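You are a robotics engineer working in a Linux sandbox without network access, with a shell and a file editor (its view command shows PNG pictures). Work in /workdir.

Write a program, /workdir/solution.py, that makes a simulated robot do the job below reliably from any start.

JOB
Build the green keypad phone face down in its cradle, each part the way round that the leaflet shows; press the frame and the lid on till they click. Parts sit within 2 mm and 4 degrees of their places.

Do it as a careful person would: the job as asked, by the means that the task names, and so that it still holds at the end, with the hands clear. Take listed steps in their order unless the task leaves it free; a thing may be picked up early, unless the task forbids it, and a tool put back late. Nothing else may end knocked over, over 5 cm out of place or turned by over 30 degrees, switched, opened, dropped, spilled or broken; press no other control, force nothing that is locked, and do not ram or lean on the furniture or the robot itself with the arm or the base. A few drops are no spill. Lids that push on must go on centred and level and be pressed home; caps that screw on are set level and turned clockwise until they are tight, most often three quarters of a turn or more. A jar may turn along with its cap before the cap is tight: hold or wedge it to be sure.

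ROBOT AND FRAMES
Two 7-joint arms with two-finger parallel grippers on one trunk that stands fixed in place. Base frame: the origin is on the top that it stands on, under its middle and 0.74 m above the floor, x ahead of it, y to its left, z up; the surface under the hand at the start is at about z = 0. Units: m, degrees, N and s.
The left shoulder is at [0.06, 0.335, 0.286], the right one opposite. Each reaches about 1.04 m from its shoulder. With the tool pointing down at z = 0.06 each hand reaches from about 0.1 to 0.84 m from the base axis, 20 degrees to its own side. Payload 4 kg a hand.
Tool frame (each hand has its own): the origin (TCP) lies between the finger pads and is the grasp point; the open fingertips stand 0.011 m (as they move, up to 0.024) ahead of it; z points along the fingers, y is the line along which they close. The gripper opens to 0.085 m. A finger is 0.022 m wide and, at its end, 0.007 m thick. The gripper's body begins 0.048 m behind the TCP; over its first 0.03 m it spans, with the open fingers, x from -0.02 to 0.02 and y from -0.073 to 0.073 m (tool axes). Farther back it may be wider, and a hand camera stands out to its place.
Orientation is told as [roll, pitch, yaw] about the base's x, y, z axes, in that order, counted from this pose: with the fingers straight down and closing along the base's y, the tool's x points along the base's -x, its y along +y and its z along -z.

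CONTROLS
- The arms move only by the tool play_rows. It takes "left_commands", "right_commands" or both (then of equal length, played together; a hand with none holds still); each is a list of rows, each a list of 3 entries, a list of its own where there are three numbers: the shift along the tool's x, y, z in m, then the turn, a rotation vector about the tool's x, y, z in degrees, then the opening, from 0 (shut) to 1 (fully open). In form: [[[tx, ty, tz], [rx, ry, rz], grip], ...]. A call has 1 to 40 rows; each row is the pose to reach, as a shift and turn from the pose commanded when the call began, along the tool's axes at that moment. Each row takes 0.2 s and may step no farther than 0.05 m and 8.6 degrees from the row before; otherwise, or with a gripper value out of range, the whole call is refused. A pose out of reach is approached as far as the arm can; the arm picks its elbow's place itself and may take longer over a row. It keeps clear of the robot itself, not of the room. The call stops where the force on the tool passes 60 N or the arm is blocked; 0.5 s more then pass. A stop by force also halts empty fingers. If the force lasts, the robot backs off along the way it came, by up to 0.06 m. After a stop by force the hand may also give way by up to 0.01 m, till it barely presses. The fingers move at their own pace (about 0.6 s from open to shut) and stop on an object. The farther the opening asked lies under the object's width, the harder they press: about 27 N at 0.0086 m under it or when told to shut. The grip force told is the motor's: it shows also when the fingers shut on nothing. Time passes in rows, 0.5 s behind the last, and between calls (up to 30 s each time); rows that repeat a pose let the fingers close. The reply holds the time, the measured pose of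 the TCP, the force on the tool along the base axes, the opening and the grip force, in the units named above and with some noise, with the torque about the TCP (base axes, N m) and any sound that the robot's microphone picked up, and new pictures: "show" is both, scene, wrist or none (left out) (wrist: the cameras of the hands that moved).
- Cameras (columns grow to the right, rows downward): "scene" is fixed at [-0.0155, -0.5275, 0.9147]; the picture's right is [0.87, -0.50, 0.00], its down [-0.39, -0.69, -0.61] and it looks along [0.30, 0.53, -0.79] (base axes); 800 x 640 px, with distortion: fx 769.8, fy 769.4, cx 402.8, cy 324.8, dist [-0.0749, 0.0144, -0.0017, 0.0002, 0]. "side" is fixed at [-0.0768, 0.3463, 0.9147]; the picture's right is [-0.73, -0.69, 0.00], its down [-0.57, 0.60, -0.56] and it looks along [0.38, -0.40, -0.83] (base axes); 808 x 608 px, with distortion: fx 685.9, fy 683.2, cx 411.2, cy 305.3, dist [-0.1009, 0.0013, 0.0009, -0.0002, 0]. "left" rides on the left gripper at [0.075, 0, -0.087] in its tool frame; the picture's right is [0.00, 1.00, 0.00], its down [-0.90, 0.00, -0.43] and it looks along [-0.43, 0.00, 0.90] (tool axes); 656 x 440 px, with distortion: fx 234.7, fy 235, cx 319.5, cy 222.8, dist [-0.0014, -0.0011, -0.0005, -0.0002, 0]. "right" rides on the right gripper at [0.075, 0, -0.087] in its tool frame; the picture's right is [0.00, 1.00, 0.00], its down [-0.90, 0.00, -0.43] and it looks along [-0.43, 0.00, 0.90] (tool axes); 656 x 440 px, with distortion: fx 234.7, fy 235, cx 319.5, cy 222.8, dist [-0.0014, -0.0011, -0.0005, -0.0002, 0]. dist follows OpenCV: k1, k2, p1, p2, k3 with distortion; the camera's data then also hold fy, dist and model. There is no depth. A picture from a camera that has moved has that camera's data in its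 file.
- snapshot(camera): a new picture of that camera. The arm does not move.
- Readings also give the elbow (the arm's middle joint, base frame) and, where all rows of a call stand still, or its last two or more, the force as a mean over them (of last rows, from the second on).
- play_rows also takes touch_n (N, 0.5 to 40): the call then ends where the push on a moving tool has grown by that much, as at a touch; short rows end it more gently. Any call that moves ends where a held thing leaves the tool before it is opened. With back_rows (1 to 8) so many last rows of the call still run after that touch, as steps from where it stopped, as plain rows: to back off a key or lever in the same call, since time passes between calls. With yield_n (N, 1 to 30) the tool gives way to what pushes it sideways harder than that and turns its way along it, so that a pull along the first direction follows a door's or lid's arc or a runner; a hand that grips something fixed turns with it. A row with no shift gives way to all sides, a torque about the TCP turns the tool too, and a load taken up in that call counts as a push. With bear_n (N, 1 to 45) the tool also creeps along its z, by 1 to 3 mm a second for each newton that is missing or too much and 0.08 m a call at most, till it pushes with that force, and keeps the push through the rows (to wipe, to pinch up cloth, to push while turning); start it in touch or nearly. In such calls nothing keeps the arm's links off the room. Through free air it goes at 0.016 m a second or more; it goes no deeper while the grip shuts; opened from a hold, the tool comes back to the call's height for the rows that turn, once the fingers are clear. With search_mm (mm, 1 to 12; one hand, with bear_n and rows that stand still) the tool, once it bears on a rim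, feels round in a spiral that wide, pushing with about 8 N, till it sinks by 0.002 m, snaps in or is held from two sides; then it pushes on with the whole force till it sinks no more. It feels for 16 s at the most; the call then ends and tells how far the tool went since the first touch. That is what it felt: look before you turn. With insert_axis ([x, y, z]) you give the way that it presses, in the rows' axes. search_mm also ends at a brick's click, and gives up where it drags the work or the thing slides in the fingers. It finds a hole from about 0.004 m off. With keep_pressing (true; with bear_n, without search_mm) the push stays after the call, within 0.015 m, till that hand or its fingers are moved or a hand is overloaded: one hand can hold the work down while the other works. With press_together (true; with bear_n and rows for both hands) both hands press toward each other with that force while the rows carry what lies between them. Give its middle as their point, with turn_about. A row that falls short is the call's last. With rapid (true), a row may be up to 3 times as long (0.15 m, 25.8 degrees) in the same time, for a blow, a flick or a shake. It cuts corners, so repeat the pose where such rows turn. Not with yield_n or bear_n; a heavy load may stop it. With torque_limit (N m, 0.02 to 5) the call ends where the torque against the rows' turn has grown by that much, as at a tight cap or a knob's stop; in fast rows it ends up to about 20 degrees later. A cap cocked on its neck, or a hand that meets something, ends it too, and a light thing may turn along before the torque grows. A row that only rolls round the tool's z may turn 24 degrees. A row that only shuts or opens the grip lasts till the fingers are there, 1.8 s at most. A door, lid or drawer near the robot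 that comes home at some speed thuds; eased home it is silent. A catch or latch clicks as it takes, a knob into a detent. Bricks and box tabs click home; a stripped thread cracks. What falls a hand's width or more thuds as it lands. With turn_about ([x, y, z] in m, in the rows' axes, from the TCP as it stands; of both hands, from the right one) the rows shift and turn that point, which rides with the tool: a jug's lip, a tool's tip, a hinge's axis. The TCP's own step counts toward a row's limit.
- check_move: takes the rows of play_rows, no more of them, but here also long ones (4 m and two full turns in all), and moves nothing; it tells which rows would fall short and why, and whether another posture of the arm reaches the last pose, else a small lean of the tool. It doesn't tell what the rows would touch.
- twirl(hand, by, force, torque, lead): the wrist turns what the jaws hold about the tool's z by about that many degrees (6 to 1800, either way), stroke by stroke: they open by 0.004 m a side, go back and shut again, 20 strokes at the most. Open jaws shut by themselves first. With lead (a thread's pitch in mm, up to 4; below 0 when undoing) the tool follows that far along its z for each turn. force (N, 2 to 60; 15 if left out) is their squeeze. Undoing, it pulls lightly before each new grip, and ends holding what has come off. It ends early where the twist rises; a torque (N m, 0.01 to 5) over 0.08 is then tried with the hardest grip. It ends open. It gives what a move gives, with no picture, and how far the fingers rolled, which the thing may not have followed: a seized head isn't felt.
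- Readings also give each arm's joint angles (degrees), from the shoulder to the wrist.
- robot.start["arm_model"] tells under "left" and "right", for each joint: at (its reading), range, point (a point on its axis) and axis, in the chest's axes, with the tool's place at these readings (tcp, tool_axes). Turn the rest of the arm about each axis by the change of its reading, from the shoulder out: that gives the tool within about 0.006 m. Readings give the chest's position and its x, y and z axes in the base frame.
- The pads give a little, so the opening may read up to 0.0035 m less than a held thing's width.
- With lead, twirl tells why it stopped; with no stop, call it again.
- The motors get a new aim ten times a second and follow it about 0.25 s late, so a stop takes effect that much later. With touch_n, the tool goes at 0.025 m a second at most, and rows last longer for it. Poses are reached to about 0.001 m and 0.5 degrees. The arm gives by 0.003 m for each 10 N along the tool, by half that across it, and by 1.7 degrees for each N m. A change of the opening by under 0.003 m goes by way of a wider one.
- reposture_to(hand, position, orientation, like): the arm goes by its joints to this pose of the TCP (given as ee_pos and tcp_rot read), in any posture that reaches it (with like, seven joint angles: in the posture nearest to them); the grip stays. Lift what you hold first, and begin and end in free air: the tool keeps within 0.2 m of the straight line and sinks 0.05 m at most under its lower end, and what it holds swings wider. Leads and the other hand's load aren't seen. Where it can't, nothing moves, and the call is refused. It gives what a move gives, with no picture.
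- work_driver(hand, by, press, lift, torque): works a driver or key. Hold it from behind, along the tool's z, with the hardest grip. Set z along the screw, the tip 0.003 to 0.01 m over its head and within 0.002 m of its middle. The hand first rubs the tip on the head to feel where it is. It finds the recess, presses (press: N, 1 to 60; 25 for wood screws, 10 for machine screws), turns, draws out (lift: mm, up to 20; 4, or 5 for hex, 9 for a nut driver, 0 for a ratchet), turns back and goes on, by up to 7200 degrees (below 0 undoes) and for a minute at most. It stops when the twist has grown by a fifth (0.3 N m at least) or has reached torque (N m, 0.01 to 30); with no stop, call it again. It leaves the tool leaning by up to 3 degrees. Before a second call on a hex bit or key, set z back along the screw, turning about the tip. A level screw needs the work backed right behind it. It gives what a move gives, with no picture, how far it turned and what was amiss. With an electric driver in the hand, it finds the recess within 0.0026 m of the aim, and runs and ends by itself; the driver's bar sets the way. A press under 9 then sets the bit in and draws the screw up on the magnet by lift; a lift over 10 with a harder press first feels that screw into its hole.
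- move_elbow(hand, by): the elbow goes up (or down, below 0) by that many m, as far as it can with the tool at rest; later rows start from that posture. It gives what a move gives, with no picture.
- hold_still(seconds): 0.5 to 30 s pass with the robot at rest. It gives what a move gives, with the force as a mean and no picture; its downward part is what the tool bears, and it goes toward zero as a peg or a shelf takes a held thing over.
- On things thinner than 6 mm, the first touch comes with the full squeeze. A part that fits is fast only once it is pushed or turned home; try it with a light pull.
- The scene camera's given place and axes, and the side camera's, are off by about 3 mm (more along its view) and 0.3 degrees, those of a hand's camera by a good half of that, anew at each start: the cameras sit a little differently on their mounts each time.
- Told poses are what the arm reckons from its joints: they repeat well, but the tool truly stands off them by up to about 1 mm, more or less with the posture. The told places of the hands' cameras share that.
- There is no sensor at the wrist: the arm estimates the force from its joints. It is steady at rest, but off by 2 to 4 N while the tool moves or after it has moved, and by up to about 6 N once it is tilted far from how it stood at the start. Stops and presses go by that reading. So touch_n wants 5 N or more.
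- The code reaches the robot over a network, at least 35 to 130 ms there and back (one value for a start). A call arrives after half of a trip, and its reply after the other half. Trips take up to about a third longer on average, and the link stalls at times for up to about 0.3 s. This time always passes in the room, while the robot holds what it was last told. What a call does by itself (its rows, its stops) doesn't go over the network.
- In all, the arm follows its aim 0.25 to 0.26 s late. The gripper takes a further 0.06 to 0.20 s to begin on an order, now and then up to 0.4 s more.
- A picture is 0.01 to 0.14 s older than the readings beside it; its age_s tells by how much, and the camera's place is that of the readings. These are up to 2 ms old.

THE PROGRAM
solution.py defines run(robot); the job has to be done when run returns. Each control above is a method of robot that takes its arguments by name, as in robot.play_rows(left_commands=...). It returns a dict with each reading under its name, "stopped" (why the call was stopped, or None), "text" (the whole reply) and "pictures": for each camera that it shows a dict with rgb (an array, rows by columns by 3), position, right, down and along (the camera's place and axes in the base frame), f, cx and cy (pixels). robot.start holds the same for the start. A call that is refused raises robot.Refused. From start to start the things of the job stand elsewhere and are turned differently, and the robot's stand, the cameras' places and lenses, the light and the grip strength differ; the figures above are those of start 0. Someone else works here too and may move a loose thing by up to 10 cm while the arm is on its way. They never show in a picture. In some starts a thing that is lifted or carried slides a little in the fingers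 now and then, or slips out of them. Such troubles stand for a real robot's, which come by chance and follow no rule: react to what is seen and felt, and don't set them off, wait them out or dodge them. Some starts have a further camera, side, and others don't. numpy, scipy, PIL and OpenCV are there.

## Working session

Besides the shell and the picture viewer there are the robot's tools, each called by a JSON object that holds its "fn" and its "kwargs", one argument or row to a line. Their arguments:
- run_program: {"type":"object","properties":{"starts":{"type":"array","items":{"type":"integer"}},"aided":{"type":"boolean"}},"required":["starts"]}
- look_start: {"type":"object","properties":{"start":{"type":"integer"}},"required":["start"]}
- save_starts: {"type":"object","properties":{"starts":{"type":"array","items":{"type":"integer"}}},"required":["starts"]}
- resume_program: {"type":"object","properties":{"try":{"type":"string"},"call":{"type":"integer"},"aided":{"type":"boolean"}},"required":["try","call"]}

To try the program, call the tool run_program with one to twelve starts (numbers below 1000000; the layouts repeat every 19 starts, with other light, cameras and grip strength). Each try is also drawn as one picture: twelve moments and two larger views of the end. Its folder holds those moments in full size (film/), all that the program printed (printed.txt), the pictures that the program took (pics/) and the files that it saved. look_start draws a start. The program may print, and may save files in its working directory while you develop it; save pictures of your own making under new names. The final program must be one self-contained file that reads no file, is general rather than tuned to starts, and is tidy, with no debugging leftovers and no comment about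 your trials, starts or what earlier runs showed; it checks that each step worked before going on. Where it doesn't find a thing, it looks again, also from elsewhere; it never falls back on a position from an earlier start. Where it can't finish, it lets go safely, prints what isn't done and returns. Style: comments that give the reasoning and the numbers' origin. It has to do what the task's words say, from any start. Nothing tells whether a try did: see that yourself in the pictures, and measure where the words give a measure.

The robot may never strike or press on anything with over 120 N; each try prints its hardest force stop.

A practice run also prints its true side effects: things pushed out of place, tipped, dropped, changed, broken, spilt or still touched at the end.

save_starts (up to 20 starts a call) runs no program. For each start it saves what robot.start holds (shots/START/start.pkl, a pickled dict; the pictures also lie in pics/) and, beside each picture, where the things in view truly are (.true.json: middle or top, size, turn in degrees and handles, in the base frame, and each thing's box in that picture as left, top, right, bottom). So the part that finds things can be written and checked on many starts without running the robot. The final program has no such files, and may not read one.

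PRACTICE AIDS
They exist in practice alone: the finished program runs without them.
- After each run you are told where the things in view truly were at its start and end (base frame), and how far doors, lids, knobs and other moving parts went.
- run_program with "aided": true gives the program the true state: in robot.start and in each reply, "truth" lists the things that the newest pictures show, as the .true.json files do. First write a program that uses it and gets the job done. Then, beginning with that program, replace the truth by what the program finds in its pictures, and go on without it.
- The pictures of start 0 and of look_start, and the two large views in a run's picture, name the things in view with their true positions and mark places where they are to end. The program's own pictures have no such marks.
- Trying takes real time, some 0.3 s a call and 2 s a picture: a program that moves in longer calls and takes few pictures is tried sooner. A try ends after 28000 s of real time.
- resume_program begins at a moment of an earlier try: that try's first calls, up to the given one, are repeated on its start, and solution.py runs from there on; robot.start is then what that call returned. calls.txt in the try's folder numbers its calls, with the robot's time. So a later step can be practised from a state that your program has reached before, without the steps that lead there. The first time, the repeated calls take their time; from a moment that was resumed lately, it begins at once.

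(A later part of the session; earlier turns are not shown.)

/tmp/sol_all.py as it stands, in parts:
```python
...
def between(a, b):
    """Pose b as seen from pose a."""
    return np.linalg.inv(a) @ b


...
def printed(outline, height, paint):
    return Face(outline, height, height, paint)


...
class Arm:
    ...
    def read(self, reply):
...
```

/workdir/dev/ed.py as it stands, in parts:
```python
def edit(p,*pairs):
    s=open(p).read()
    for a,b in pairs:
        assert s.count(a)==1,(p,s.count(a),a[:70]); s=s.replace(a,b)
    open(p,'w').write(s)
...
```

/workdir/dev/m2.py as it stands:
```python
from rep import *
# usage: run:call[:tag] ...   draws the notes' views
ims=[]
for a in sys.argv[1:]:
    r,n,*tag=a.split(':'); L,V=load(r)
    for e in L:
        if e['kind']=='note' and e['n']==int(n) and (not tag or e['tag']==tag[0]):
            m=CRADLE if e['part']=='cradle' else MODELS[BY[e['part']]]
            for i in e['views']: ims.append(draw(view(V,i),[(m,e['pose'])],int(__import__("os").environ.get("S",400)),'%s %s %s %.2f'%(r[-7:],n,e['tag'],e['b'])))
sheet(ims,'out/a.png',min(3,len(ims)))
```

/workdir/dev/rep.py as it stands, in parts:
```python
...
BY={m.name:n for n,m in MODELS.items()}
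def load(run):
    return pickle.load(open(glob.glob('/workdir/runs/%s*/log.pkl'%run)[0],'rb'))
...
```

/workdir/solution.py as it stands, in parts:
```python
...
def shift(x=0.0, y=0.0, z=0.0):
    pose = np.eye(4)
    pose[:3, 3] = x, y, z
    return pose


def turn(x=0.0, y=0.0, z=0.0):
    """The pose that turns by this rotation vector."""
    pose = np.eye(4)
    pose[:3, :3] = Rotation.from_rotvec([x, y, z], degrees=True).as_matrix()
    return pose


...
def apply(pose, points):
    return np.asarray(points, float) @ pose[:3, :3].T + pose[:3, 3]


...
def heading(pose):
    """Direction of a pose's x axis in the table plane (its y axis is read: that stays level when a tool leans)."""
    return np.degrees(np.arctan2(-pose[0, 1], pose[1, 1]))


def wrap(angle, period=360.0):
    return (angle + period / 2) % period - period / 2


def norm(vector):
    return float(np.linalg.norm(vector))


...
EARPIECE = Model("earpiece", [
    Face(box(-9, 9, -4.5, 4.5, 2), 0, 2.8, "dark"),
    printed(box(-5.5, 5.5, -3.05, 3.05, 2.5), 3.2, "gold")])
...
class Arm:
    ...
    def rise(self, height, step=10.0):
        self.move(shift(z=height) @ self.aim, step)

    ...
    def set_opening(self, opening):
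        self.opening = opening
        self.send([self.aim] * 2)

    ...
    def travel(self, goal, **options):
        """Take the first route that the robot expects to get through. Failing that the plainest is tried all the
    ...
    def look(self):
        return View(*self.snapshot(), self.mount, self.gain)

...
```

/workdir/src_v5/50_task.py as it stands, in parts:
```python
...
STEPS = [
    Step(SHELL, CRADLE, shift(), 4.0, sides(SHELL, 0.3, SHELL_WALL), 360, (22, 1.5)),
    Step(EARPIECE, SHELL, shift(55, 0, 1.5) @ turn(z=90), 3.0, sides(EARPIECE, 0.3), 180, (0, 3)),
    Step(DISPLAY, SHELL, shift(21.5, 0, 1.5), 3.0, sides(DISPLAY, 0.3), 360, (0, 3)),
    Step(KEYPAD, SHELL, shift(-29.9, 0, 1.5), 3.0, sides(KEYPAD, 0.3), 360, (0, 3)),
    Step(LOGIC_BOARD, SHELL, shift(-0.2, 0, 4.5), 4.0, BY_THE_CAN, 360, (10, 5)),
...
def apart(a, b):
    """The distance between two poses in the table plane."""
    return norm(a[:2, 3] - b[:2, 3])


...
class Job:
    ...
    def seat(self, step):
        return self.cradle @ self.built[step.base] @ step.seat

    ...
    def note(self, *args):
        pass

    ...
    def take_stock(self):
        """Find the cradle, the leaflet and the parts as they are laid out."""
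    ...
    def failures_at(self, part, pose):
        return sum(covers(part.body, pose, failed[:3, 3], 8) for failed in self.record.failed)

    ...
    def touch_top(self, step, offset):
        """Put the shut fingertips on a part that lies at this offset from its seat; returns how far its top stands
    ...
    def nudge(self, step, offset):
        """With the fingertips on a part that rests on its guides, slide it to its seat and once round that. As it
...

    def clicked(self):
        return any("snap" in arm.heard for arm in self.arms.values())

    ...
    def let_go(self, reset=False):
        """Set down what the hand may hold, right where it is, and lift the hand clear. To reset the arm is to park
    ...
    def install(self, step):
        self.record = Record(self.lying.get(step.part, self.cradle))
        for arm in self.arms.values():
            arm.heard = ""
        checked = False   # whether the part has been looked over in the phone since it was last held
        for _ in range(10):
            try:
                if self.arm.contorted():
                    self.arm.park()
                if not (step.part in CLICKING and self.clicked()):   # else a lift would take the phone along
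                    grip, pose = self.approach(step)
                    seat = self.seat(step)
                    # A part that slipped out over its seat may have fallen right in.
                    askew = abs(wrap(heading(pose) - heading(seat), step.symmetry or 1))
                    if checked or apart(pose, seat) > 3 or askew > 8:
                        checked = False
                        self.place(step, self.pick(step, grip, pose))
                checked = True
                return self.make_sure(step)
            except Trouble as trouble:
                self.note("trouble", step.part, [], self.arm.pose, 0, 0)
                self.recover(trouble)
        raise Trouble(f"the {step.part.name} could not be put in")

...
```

```bash
cd /workdir && python dev/rep.py 042_start502 earpiece | head -90; cat runs/042_start502/printed.txt | head -30
```

```text
== 042_start502
30 l survey  rpiece 0.06 0.00 [-0.8 2.7 0.0 0.0 0.0 9.0] z 15-18 t0
81 r survey  rpiece 0.06 0.00 [-0.8 2.7 0.0 0.0 0.0 9.0] z 15-18 t0
156 l measure rpiece 0.10 1.00 [-0.7 0.1 0.6 0.0 0.0 -0.5] z 15-18 t0
160 l last    rpiece 0.00 1.00 [0.8 0.1 0.5 -0.0 -0.1 -0.5] z 15-18 t0
162 l ground  rpiece -7.69 0.00 [0.8 0.1 0.5 -0.0 -0.1 -0.5] z 15-18 t0
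167 l closed  rpiece 9.30 15.10 [0.3 0.1 -0.2 -0.0 -0.2 -0.5] z 15-19 t0
169 l held    rpiece 0.00 1.00 [0.1 0.2 1.1 -0.1 -0.2 -0.6] z 38-42 t0 in tool [-0.2 -0.1 23.5]
173 l drop    rpiece 0.00 0.00 [9.3 -0.3 44.1 -1.3 37.6 3.4] z 8-11 t0
173 l trouble rpiece 0.00 0.00 [-23.7 -0.6 62.6 -4.4 142.4 1.7] z 8-11 t0
207 r survey  rpiece 0.00 0.00 [3.1 -0.3 7.0 0.0 0.0 -8.5] z 8-11 t0
213 r measure rpiece 0.05 1.00 [2.2 -0.3 1.5 0.0 -0.1 -0.8] z 8-11 t0
217 r last    rpiece 0.00 1.00 [1.8 -0.3 1.5 -0.0 -0.2 -0.3] z 8-11 t0
219 r ground  rpiece -1.34 0.00 [1.8 -0.3 1.5 -0.0 -0.2 -0.3] z 8-11 t0
224 r closed  rpiece 9.30 15.00 [0.9 -0.2 -0.9 -0.0 -0.2 1.0] z 9-12 t1
226 r held    rpiece 0.00 1.00 [0.9 0.1 1.0 0.3 -0.2 0.7] z 38-42 t1 in tool [-0.1 0.0 24.0]
228 r trouble rpiece 0.00 0.00 [-6.9 4.6 36.6 -20.6 -178.4 -0.4] z 14-21 t25
266 l survey  rpiece 0.00 0.00 [0.5 3.0 -6.0 0.0 0.0 -5.5] z 14-21 t25
273 l measure rpiece 0.06 0.85 [-0.8 0.9 3.5 -0.1 -0.0 -2.5] z 14-21 t25
278 l last    rpiece 0.00 0.74 [1.0 -0.5 3.5 0.1 0.0 -2.9] z 14-21 t25
280 l ground  rpiece -1.12 0.00 [1.0 -0.5 3.5 0.1 0.0 -2.9] z 14-21 t25
284 l closed  rpiece 6.10 0.40 [1.2 0.5 3.5 0.1 0.0 -0.9] z 14-21 t26
284 l trouble rpiece 0.00 0.00 [-0.9 -0.8 27.9 -1.6 -180.0 0.8] z 14-21 t26
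292 l measure rpiece 0.08 0.71 [-0.1 -0.0 3.0 -0.1 -0.0 -2.1] z 13-21 t26
296 l last    rpiece 0.00 0.60 [0.2 0.3 3.1 0.1 -0.0 -1.7] z 13-21 t26
298 l ground  rpiece 0.54 0.00 [0.2 0.3 3.1 0.1 -0.0 -1.7] z 13-21 t26
303 l closed  rpiece 5.50 1.10 [0.2 0.3 3.1 0.1 -0.0 -0.7] z 13-21 t30
303 l trouble rpiece 0.00 0.00 [-7.1 -1.1 28.6 -1.1 -180.0 0.5] z 13-21 t30
311 l measure rpiece 0.06 0.64 [-1.4 -0.1 3.5 -0.1 -0.0 -1.0] z 13-21 t26
317 l last    rpiece 0.00 0.69 [1.2 0.0 3.5 0.1 0.0 -0.4] z 13-21 t26
319 l ground  rpiece 0.01 0.00 [1.2 0.0 3.5 0.1 0.0 -0.4] z 13-21 t26
324 l closed  rpiece 6.70 2.80 [1.4 1.0 2.5 0.1 0.0 -0.4] z 14-23 t43
324 l trouble rpiece 0.00 0.00 [5.7 -0.8 29.3 0.2 179.9 -0.3] z 14-23 t43
335 l measure rpiece 0.12 0.62 [0.1 -0.7 1.1 -0.0 -0.1 0.0] z 14-21 t23
339 l last    rpiece 0.00 0.57 [-0.2 -0.9 1.2 0.0 0.1 0.2] z 14-21 t23
341 l ground  rpiece 4.96 0.00 [-0.2 -0.9 2.2 0.0 0.1 0.2] z 13-21 t26
341 l trouble rpiece 0.00 0.00 [-0.5 -1.0 31.1 -126.8 -127.5 0.0] z 13-21 t26
350 l measure rpiece 0.16 0.50 [0.2 -0.4 2.3 -0.0 -0.0 14.6] z 13-21 t26
350 l measure rpiece 0.13 0.57 [0.3 0.2 -0.2 -0.0 -0.0 -2.0] z 13-21 t26
356 l measure rpiece 0.13 0.57 [0.1 -1.6 2.8 -0.0 0.0 -0.4] z 13-21 t26
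362 l last    rpiece 0.00 0.60 [-0.1 1.8 2.8 0.0 -0.0 -0.5] z 13-21 t26
364 l ground  rpiece 4.18 0.00 [-0.1 1.8 2.8 0.0 -0.0 0.5] z 13-21 t26
364 l trouble rpiece 0.00 0.00 [-0.9 8.0 30.9 -126.6 -127.9 0.1] z 13-21 t26
372 l measure rpiece 0.14 0.60 [0.4 -0.3 1.6 -0.0 -0.0 -0.3] z 13-21 t26
376 l last    rpiece 0.00 0.62 [-0.2 0.5 1.6 0.0 0.0 -0.2] z 13-21 t26
378 l ground  rpiece 5.30 0.00 [-0.2 0.5 1.6 0.0 0.0 -0.2] z 13-21 t26
378 l trouble rpiece 0.00 0.00 [1.0 6.1 30.9 -126.5 127.6 -0.2] z 13-21 t26
388 l measure rpiece 0.06 0.89 [-1.2 0.3 4.1 -0.2 -0.0 -1.2] z 13-21 t26
392 l last    rpiece 0.00 0.60 [1.4 -0.0 4.2 0.2 0.0 -1.0] z 13-21 t26
394 l ground  rpiece -0.92 0.00 [1.4 -0.0 4.2 0.2 0.0 -1.0] z 13-21 t26
400 l closed  rpiece 6.10 0.00 [1.4 0.0 4.2 0.2 0.0 0.0] z 13-24 t57
400 l trouble rpiece 0.00 0.00 [-1.4 -0.2 28.2 -0.2 179.9 -0.5] z 13-24 t57
408 l measure rpiece 0.11 0.40 [-0.4 -0.6 2.8 -0.0 0.1 -0.8] z 13-22 t42
408 l measure rpiece 0.12 0.57 [-1.4 -0.6 4.0 -0.0 -0.0 -1.1] z 13-22 t42
414 l measure rpiece 0.13 0.73 [0.0 -0.1 2.3 -0.0 -0.0 -8.6] z 13-22 t42
418 l last    rpiece 0.00 0.52 [-0.1 0.1 2.3 0.0 0.0 -8.0] z 13-22 t42
420 l ground  rpiece 0.89 0.00 [-0.1 0.1 2.3 0.0 0.0 -8.0] z 13-22 t45
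424 l closed  rpiece 6.70 2.90 [-0.1 2.1 1.3 0.0 0.0 1.0] z 14-23 t90
424 l trouble rpiece 0.00 0.00 [0.5 0.8 27.7 -2.0 179.9 0.8] z 14-23 t90
479 r survey  rpiece 0.28 0.00 [-263.4 92.5 1.0 0.0 0.0 -82.5] z 14-23 t90
530 l survey  rpiece 0.21 0.00 [-263.6 93.7 1.0 0.0 0.0 -37.5] z 14-23 t90
639 l survey  rpiece 0.30 0.00 [-269.3 90.0 1.0 0.0 0.0 -37.5] z 14-23 t90
744 r survey  rpiece 0.26 0.00 [-102.1 -37.5 1.0 0.0 0.0 82.5] z 14-23 t90
1512 l survey  rpiece 0.27 0.00 [-262.8 93.7 1.0 0.0 0.0 -37.5] z 14-23 t90
Trying again: dropped front shell.
Trying again: dropped earpiece.
Trying again: the part has slipped out of the fingers.
Trying again: the fingers closed to 6.1 mm on the earpiece.
Trying again: the fingers closed to 5.5 mm on the earpiece.
Trying again: the fingers closed to 6.7 mm on the earpiece.
Trying again: the fingers met something on the way down to the earpiece.
Trying again: the fingers met something on the way down to the earpiece.
Trying again: the fingers met something on the way down to the earpiece.
Trying again: the fingers closed to 6.1 mm on the earpiece.
Trying again: the fingers closed to 6.7 mm on the earpiece.
GAVE UP the earpiece could not be put in
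Trying again: dropped display.
Trying again: the part has slipped out of the fingers.
Trying again: dropped keypad.
Trying again: dropped logic board.
Trying again: the logic board did not go home.
Trying again: the logic board did not go home.
Trying again: the logic board did not go home.
Trying again: the logic board did not go home.
Trying again: the logic board did not go home.
Trying again: the logic board did not go home.
Trying again: the logic board did not go home.
Trying again: the logic board did not go home.
Trying again: the logic board did not go home.
GAVE UP the logic board could not be put in
Trying again: dropped middle frame.
Trying again: the left hand did not get to its pose (the arm fell short).
Trying again: the left hand did not get to its pose (the arm fell short).
Trying again: the right hand did not get to its pose (the arm fell short).
```

```bash
cd /workdir && S=500 python dev/m2.py 042_start502:273:measure 042_start502:278:last 042_start502:292:measure 042_start502:296:last && python - <<'E'
import sys; sys.path.insert(0,'dev')
from rep import *
L,V=load('042_start502')
for e in L:
    if e['kind']=='call' and 225<=e['n']<=230 or e['kind']=='call' and 276<=e['n']<=286:
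        s='left' if 'left_commands' in e['kw'] else 'right'
        print(e['n'],e['f'],{k:v for k,v in e['kw'].items() if 'commands' not in k},e['reply'][s+'_ee_pos'],e['reply'][s+'_tcp_rot'],e['reply'][s+'_gripper_width'],e['truth'].get('earpiece'),e['truth'].get('front shell'))
E
```

```text
225 play_rows {'show': 'none'} [0.3425, -0.0492, 0.063] [-0.3, 0.3, -119.3] 0.0093 ([0.342, -0.05, 0.04], 60.0, 1, [0.038, 0.042]) ([0.35, 0.08, 0.016], -90.0, 0, [0.012, 0.021])
228 play_rows {'show': 'none'} [0.4049, 0.0808, 0.0506] [0.2, 0.4, -90.2] 0.0023 ([0.402, 0.073, 0.017], 103.0, 25, [0.014, 0.021]) ([0.35, 0.08, 0.016], -90.0, 0, [0.012, 0.021])
229 play_rows {'show': 'none'} [0.4051, 0.0806, 0.0508] [0.3, 0.4, -90.2] 0.0093 ([0.402, 0.073, 0.017], 103.0, 25, [0.014, 0.021]) ([0.35, 0.08, 0.016], -90.0, 0, [0.012, 0.021])
230 play_rows {'show': 'none'} [0.4053, 0.0807, 0.0625] [0.3, 0.4, -90.2] 0.0093 ([0.402, 0.073, 0.017], 103.0, 25, [0.014, 0.021]) ([0.35, 0.08, 0.016], -90.0, 0, [0.012, 0.021])
276 play_rows {'show': 'none'} [0.4029, 0.0736, 0.0782] [-0.3, -0.1, -79.6] 0.0847 ([0.402, 0.073, 0.017], 103.0, 25, [0.014, 0.021]) ([0.35, 0.08, 0.016], -90.0, 0, [0.012, 0.021])
277 play_rows {'show': 'none'} [0.403, 0.0739, 0.0496] [0.0, 0.0, -79.5] 0.0171 ([0.402, 0.073, 0.017], 103.0, 25, [0.014, 0.021]) ([0.35, 0.08, 0.016], -90.0, 0, [0.012, 0.021])
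279 play_rows {'show': 'none'} [0.403, 0.0738, 0.05] [0.1, 0.0, -79.5] 0.0171 ([0.402, 0.073, 0.017], 103.0, 25, [0.014, 0.021]) ([0.35, 0.08, 0.016], -90.0, 0, [0.012, 0.021])
280 play_rows {'show': 'none', 'touch_n': 6.0} [0.4033, 0.0738, 0.0407] [0.1, 0.0, -79.5] 0.0171 ([0.402, 0.073, 0.017], 103.0, 25, [0.014, 0.021]) ([0.35, 0.08, 0.016], -90.0, 0, [0.012, 0.021])
281 play_rows {'show': 'none'} [0.4015, 0.0745, 0.0421] [-0.4, 0.0, -80.0] 0.0171 ([0.402, 0.073, 0.017], 103.0, 25, [0.014, 0.021]) ([0.35, 0.08, 0.016], -90.0, 0, [0.012, 0.021])
282 play_rows {'show': 'none'} [0.4024, 0.0738, 0.0418] [-0.4, 0.0, -80.0] 0.0171 ([0.402, 0.073, 0.017], 103.0, 25, [0.014, 0.021]) ([0.35, 0.08, 0.016], -90.0, 0, [0.012, 0.021])
283 play_rows {'show': 'none'} [0.4024, 0.0738, 0.0418] [-0.4, 0.0, -80.0] 0.0104 ([0.402, 0.073, 0.017], 103.0, 25, [0.014, 0.021]) ([0.35, 0.08, 0.016], -90.0, 0, [0.012, 0.021])
284 play_rows {'show': 'none'} [0.402, 0.0737, 0.0419] [-0.5, 0.0, -80.0] 0.0061 ([0.403, 0.073, 0.017], 101.0, 26, [0.014, 0.021]) ([0.35, 0.08, 0.016], -90.0, 0, [0.012, 0.021])
285 play_rows {'show': 'none'} [0.4021, 0.0738, 0.0418] [-0.5, 0.0, -80.0] 0.0119 ([0.403, 0.073, 0.017], 101.0, 26, [0.013, 0.021]) ([0.35, 0.08, 0.016], -90.0, 0, [0.012, 0.021])
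286 play_rows {'show': 'none'} [0.4016, 0.0743, 0.0627] [-0.5, 0.0, -80.0] 0.0119 ([0.403, 0.073, 0.017], 101.0, 26, [0.013, 0.021]) ([0.35, 0.08, 0.016], -90.0, 0, [0.012, 0.021])
```

View /workdir/out/a.png

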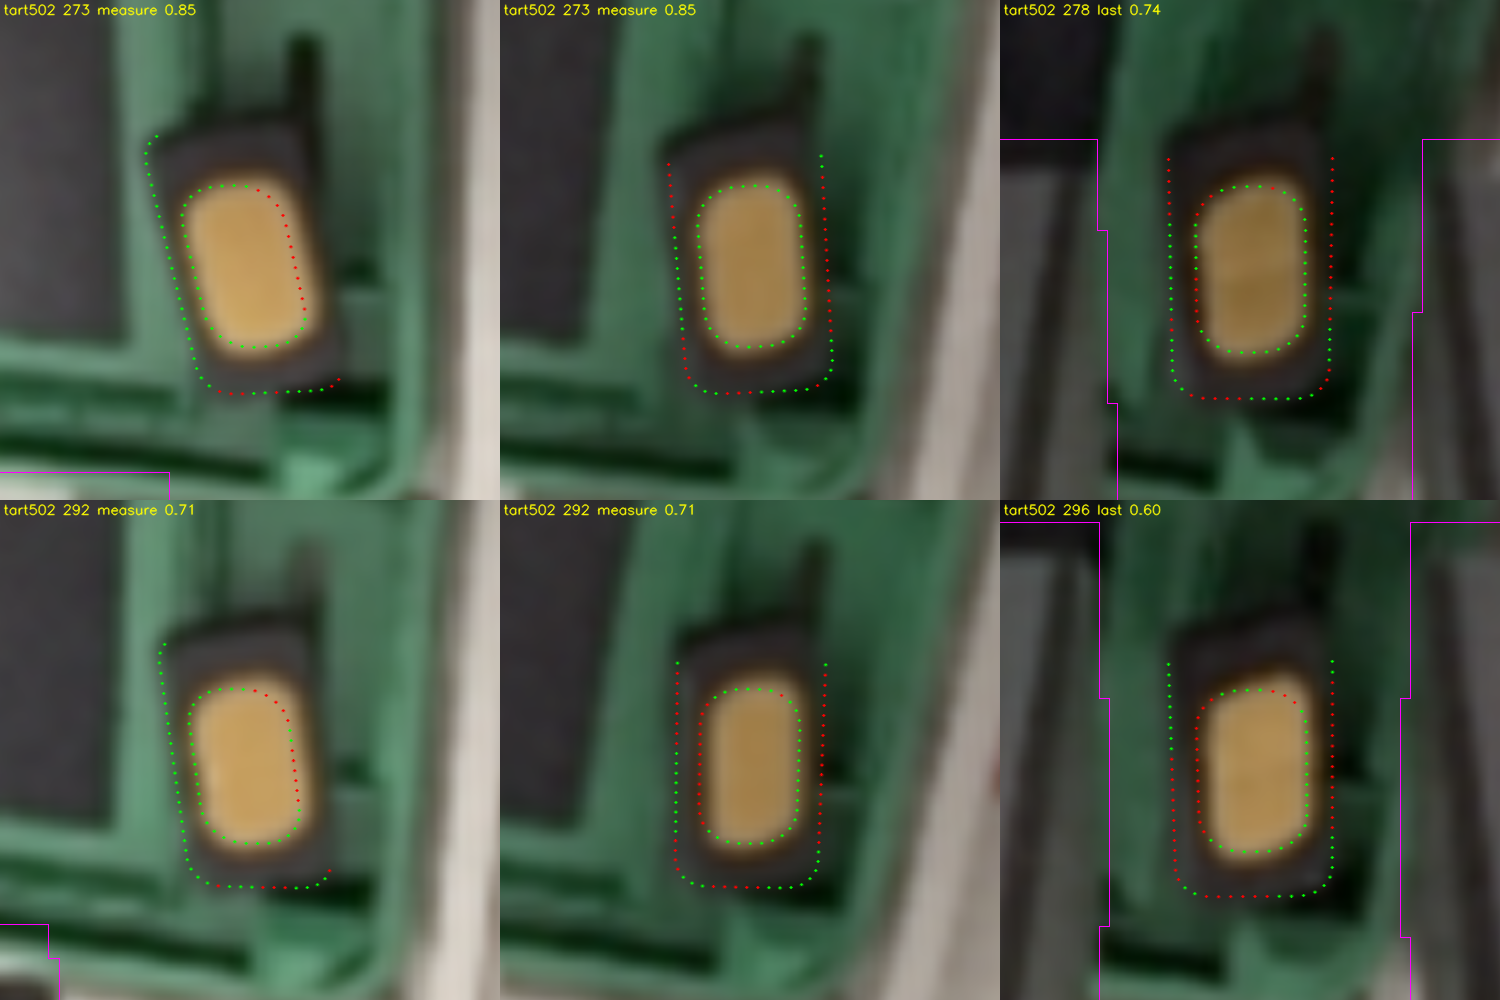

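```bash
cd /workdir && grep -c slipped runs/*/printed.txt | grep -v ':0'; ls -la runs/*/log.pkl | wc -l; python - <<'E'
import sys; sys.path.insert(0,'dev')
from rep import *
import os
for f in sorted(glob.glob('runs/*/log.pkl')):
    run=f.split('/')[1]
    if 'slipped' not in open(f'runs/{run}/printed.txt').read(): continue
    try: L,V=pickle.load(open(f,'rb'))
    except Exception as ex: print(run,ex); continue
    for i,e in enumerate(L):
        if e['kind']=='call' and 'left the tool' in str(e['reply']['stopped']):
            s='left' if 'left_commands' in e['kw'] else 'right'
            prev=[x for x in L[:i] if x['kind']=='note'][-1]
            nxt=[x for x in L[i:] if x['kind']=='note' and x['tag']=='measure' and x['b']>0.55]
            nm=BY.get(prev['part'])
            cr=prev['cradle']
            print(run,e['n'],prev['part'],prev['tag'],'tool',np.array(e['reply'][s+'_ee_pos'])*1000,'truth',e['truth'].get(nm),'meas',nxt and between(cr,nxt[0]['pose'])[:3,3])
E
```

```text
runs/028_start11/printed.txt:2
runs/028_start6/printed.txt:1
runs/029_start11/printed.txt:4
runs/030_start212/printed.txt:1
runs/030_start213/printed.txt:1
runs/030_start214/printed.txt:4
runs/030_start216/printed.txt:2
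runs/030_start217/printed.txt:2
runs/030_start219/printed.txt:1
runs/035_start300/printed.txt:4
runs/038_start402/printed.txt:2
runs/038_start404/printed.txt:3
runs/038_start405/printed.txt:1
runs/039_start433/printed.txt:1
runs/042_start500/printed.txt:1
runs/042_start501/printed.txt:1
runs/042_start502/printed.txt:2
runs/043_start600/printed.txt:2
runs/043_start602/printed.txt:2
runs/044_start606/printed.txt:2
runs/044_start607/printed.txt:2
65
028_start11 269 display held tool [371.1 79.5 48.4] truth ([0.355, 0.094, 0.018], -89.0, 1, [0.016, 0.02]) meas [5.8 14.1 4.2]
028_start11 351 keypad held tool [281.6 153.2 59.7] truth ([0.261, 0.182, 0.015], -80.0, 12, [0.008, 0.022]) meas [-88.5 102.5 0.6]
028_start6 105 front shell closed tool [372.7 221.6 65.5] truth ([0.335, 0.218, 0.019], -111.0, 13, [0.008, 0.029]) meas [-16.1 136.1 1.4]
029_start11 1846 vibration motor grabbed tool [408.8 412.6 63.1] truth ([0.396, 0.313, 0.004], 123.0, 90, [0.0, 0.007]) meas [60.6 90.4 -12.8]
029_start11 2104 square camera held tool [394.6 50.1 64.7] truth ([0.37, -0.029, 0.011], -90.0, 0, [0.008, 0.014]) meas [18.5 -108.2 -9.5]
029_start11 2359 loudspeaker ground tool [365.3 84.3 56.6] truth ([0.364, 0.092, 0.029], -91.0, 1, [0.026, 0.032]) meas [15.0 13.4 14.3]
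030_start212 38 front shell held tool [351.7 78.1 51.9] truth ([0.35, 0.08, 0.016], -90.0, 0, [0.012, 0.021]) meas [0.1 2.0 0.3]
030_start214 44 cradle cradle tool [350.1 -20.1 39.4] truth None meas [-0.1 0.2 0.3]
030_start214 205 logic board held tool [360.2 -21.0 60.8] truth ([0.34, 0.102, 0.008], -77.0, 12, [0.0, 0.016]) meas [-9.2 123.5 -5.9]
030_start214 248 logic board closed tool [350.9 100.2 68.5] truth ([0.338, 0.104, 0.008], -75.0, 14, [0.0, 0.016]) meas [-11.0 126.3 -5.7]
030_start216 133 display held tool [355.2 60.8 63.5] truth ([0.341, 0.085, 0.009], -95.0, 20, [0.0, 0.018]) meas [-8.7 54.7 -4.8]
030_start216 492 battery held tool [276.0 -73.5 63.3] truth ([0.259, -0.093, 0.008], -81.0, 12, [0.0, 0.015]) meas [-90.5 -122.7 -8.3]
030_start217 82 earpiece held tool [284.0 -128.3 63.4] truth ([0.26, -0.149, 0.01], -56.0, 0, [0.008, 0.011]) meas [-91.0 -227.6 -2.7]
030_start217 461 loudspeaker held tool [373.0 64.7 64.6] truth ([0.325, -0.081, 0.011], -66.0, 0, [0.008, 0.014]) meas [-24.1 -161.0 -3.8]
030_start219 82 earpiece held tool [406.5 78.6 59.6] truth ([0.311, -0.034, 0.01], -93.0, 0, [0.008, 0.011]) meas [-40.9 -114.9 -4.9]
035_start300 191 keypad held tool [282.7 4.3 61.9] truth ([0.277, 0.019, 0.01], -87.0, 0, [0.008, 0.011]) meas [-72.6 138.7 -3.5]
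035_start300 248 keypad held tool [320.3 -120.4 48.6] truth ([0.32, -0.12, 0.016], -89.0, 1, [0.014, 0.018]) meas [-29.8 -0.3 2.3]
035_start300 325 logic board closed tool [368.9 55.0 64.5] truth ([0.358, 0.055, 0.017], -87.0, 0, [0.015, 0.02]) meas [8.0 175.1 3.0]
035_start300 403 middle frame held tool [338.3 -213.5 62.1] truth ([0.316, -0.229, 0.019], 2.0, 16, [-0.001, 0.038]) meas [-35.7 -111.2 2.0]
038_start402 51 front shell held tool [354.4 205.7 60.1] truth None meas [0.1 151.6 3.7]
038_start402 282 display held tool [370.8 79.6 50.6] truth None meas [22.0 -3.3 2.7]
038_start404 279 middle frame held tool [351.2 -39.4 61.2] truth None meas [-1.8 -61.0 1.1]
038_start404 418 square camera held tool [399.5 -26.3 66.0] truth None meas [-13.0 -129.0 -3.7]
038_start404 634 lid closed tool [224.1 -332.7 56.2] truth None meas [-155.7 -312.4 -13.3]
039_start433 158 display held tool [370.2 -119.9 49.2] truth None meas [23.4 -0.4 2.1]
042_start500 1030 battery held tool [311.9 58.7 63.4] truth ([0.302, 0.03, 0.015], -91.0, 13, [0.008, 0.023]) meas [-48.2 -47.6 0.6]
042_start501 673 logic board held tool [360.1 30.2 64.3] truth ([0.353, 0.081, 0.014], -101.0, 11, [0.003, 0.025]) meas [2.6 51.2 0.0]
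042_start502 499 display held tool [372.6 79.8 50.4] truth ([0.365, 0.096, 0.018], -91.0, 1, [0.016, 0.02]) meas [15.2 16.1 5.2]
```

```bash
cd /workdir && for r in 043_start600 043_start602 044_start606 044_start607; do echo $r; grep -n -i "left the\|slip" runs/$r/calls.txt | head; done; head -30 runs/044_start606/calls.txt; df -h /workdir | tail -1; nproc; free -m
```

```text
043_start600
043_start602
044_start606
044_start607
1 0.1 s check_move
2 4.4 s play_rows
3 8.1 s play_rows
4 15.3 s reposture_to
5 16.3 s move_elbow
6 16.5 s check_move
7 19.8 s play_rows
8 20.8 s play_rows
9 21.0 s snapshot
10 21.2 s check_move
11 22.6 s play_rows
12 22.8 s snapshot
13 22.9 s check_move
14 24.5 s play_rows
15 24.6 s snapshot
16 24.8 s check_move
17 26.2 s play_rows
18 26.4 s snapshot
19 26.8 s check_move
20 31.1 s play_rows
21 33.1 s play_rows
22 34.4 s move_elbow
23 34.6 s check_move
24 38.8 s play_rows
25 40.5 s play_rows
26 41.5 s play_rows
27 42.6 s play_rows
28 42.7 s snapshot
29 42.9 s check_move
30 44.3 s play_rows
/dev/vda        252G   12G   71G  14% /
2
               total        used        free      shared  buff/cache   available
Mem:            3984         402        1657          13        2170        3582
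Swap:              0           0           0
```

```bash
cd /workdir && cp solution.py dev/solution_v5_final.py && cat dev/ed.py && cd dev && python - <<'E'
from ed import edit
edit('../src/50_task.py',
('''                    askew = abs(wrap(heading(pose) - heading(seat), step.symmetry or 1))
                    if checked or apart(pose, seat) > 3 or askew > 8:
                        checked = False
''','''                    askew = wrap(heading(pose) - heading(seat), step.symmetry or 1)
                    if apart(pose, seat) < 20 and self.failures_at(step.part, pose) > len(self.record.drags):
                        self.slide_home(step, shift(*between(seat, pose)[:3, 3]) @ turn(z=askew))
                    elif checked or apart(pose, seat) > 3 or abs(askew) > 8:
                        checked = False
'''),
('''    def clicked(self):
''','''    def slide_home(self, step, offset):
        """Slide a part to its seat that leans on the guides, too deep between the walls for the fingers to take it."""
        self.record.drags.append(-offset[:3, 3] / norm(offset[:3, 3]))
        self.touch_top(step, offset)
        self.nudge(step, offset)
        self.arm.rise(10, 4)

    def clicked(self):
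'''))
E
cat > x_ear.py <<'E'

# ---- experiment: let the earpiece go near its seat
_place=Job.place; _rng=[None]; _drops=[0]
class _End(Exception): pass
def _p(job,step,held):
    arm=job.arm
    if _rng[0] is None: _rng[0]=np.random.default_rng(int(abs(_rob.start['left_joint angles'][0])*10+abs(_rob.start['right_joint angles'][3])*1000)+SEED)
    g=_rng[0]
    if step.part is EARPIECE and _drops[0]<3:
        if _drops[0]: print('picked up again')
        _drops[0]+=1
        du,dv=g.uniform(-9,4),g.choice([-1,1])*g.uniform(3,15)
        over=job.cradle@shift(du,dv,g.uniform(13,22))@step.seat@turn(z=g.uniform(-25,25))@np.linalg.inv(held)
        arm.travel(over,load=apply(held,step.part.rim))
        job.lying[step.part]=job.seat(step)
        arm.set_opening(arm.width+5); arm.look()
        job.note('drop',step.part,[],arm.pose@held,0,0)
        t=_T['earpiece']; print('lies',np.round(between(job.seat(step),shift(*np.array(t['centre'])*1000))[:3,3]),t['yaw'],t.get('tilt'),t['foot_top_z'])
        job.record.failed=[]; job.record.drags=[]; job.record.misses=0; job.record.mistaken=[]
        raise _End()
    _place(job,step,held)
def _a(job):
    job.take_stock(); job.install(STEPS[0])
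    for _ in range(4):
        try: job.install(STEPS[1]); break
        except _End: job.let_go()
    t=_T['earpiece']; print('END',t['centre'],t['yaw'],t.get('tilt'),t['foot_top_z'])
_rec=Job.recover; _cnt=[0]
def _r(job,trouble):
    t=_T['earpiece']; print('   ',t['centre'],t['yaw'],t.get('tilt'),t['foot_top_z'])
    _rec(job,trouble); _cnt[0]+=1
    if 'not to be found' in str(trouble) or _rob.n>520: print('STOP'); raise SystemError('stop')
Job.place=_p; Job.assemble=_a; Job.recover=_r
Job.leads=lambda job,step: iter([job.seat(step)@shift(y=0)] if step.part is EARPIECE else [])
SEED=0
E
cd .. && cat src/*.py dev/x_ear.py dev/hook.py > solution.py && python -c "import ast;ast.parse(open('solution.py').read())"
```

```text
def edit(p,*pairs):
    s=open(p).read()
    for a,b in pairs:
        assert s.count(a)==1,(p,s.count(a),a[:70]); s=s.replace(a,b)
    open(p,'w').write(s)
def span(p,a,b):
    s=open(p).read(); assert s.count(a)==1,(s.count(a),a); i=s.index(a); return s[i:s.index(b,i)]
```

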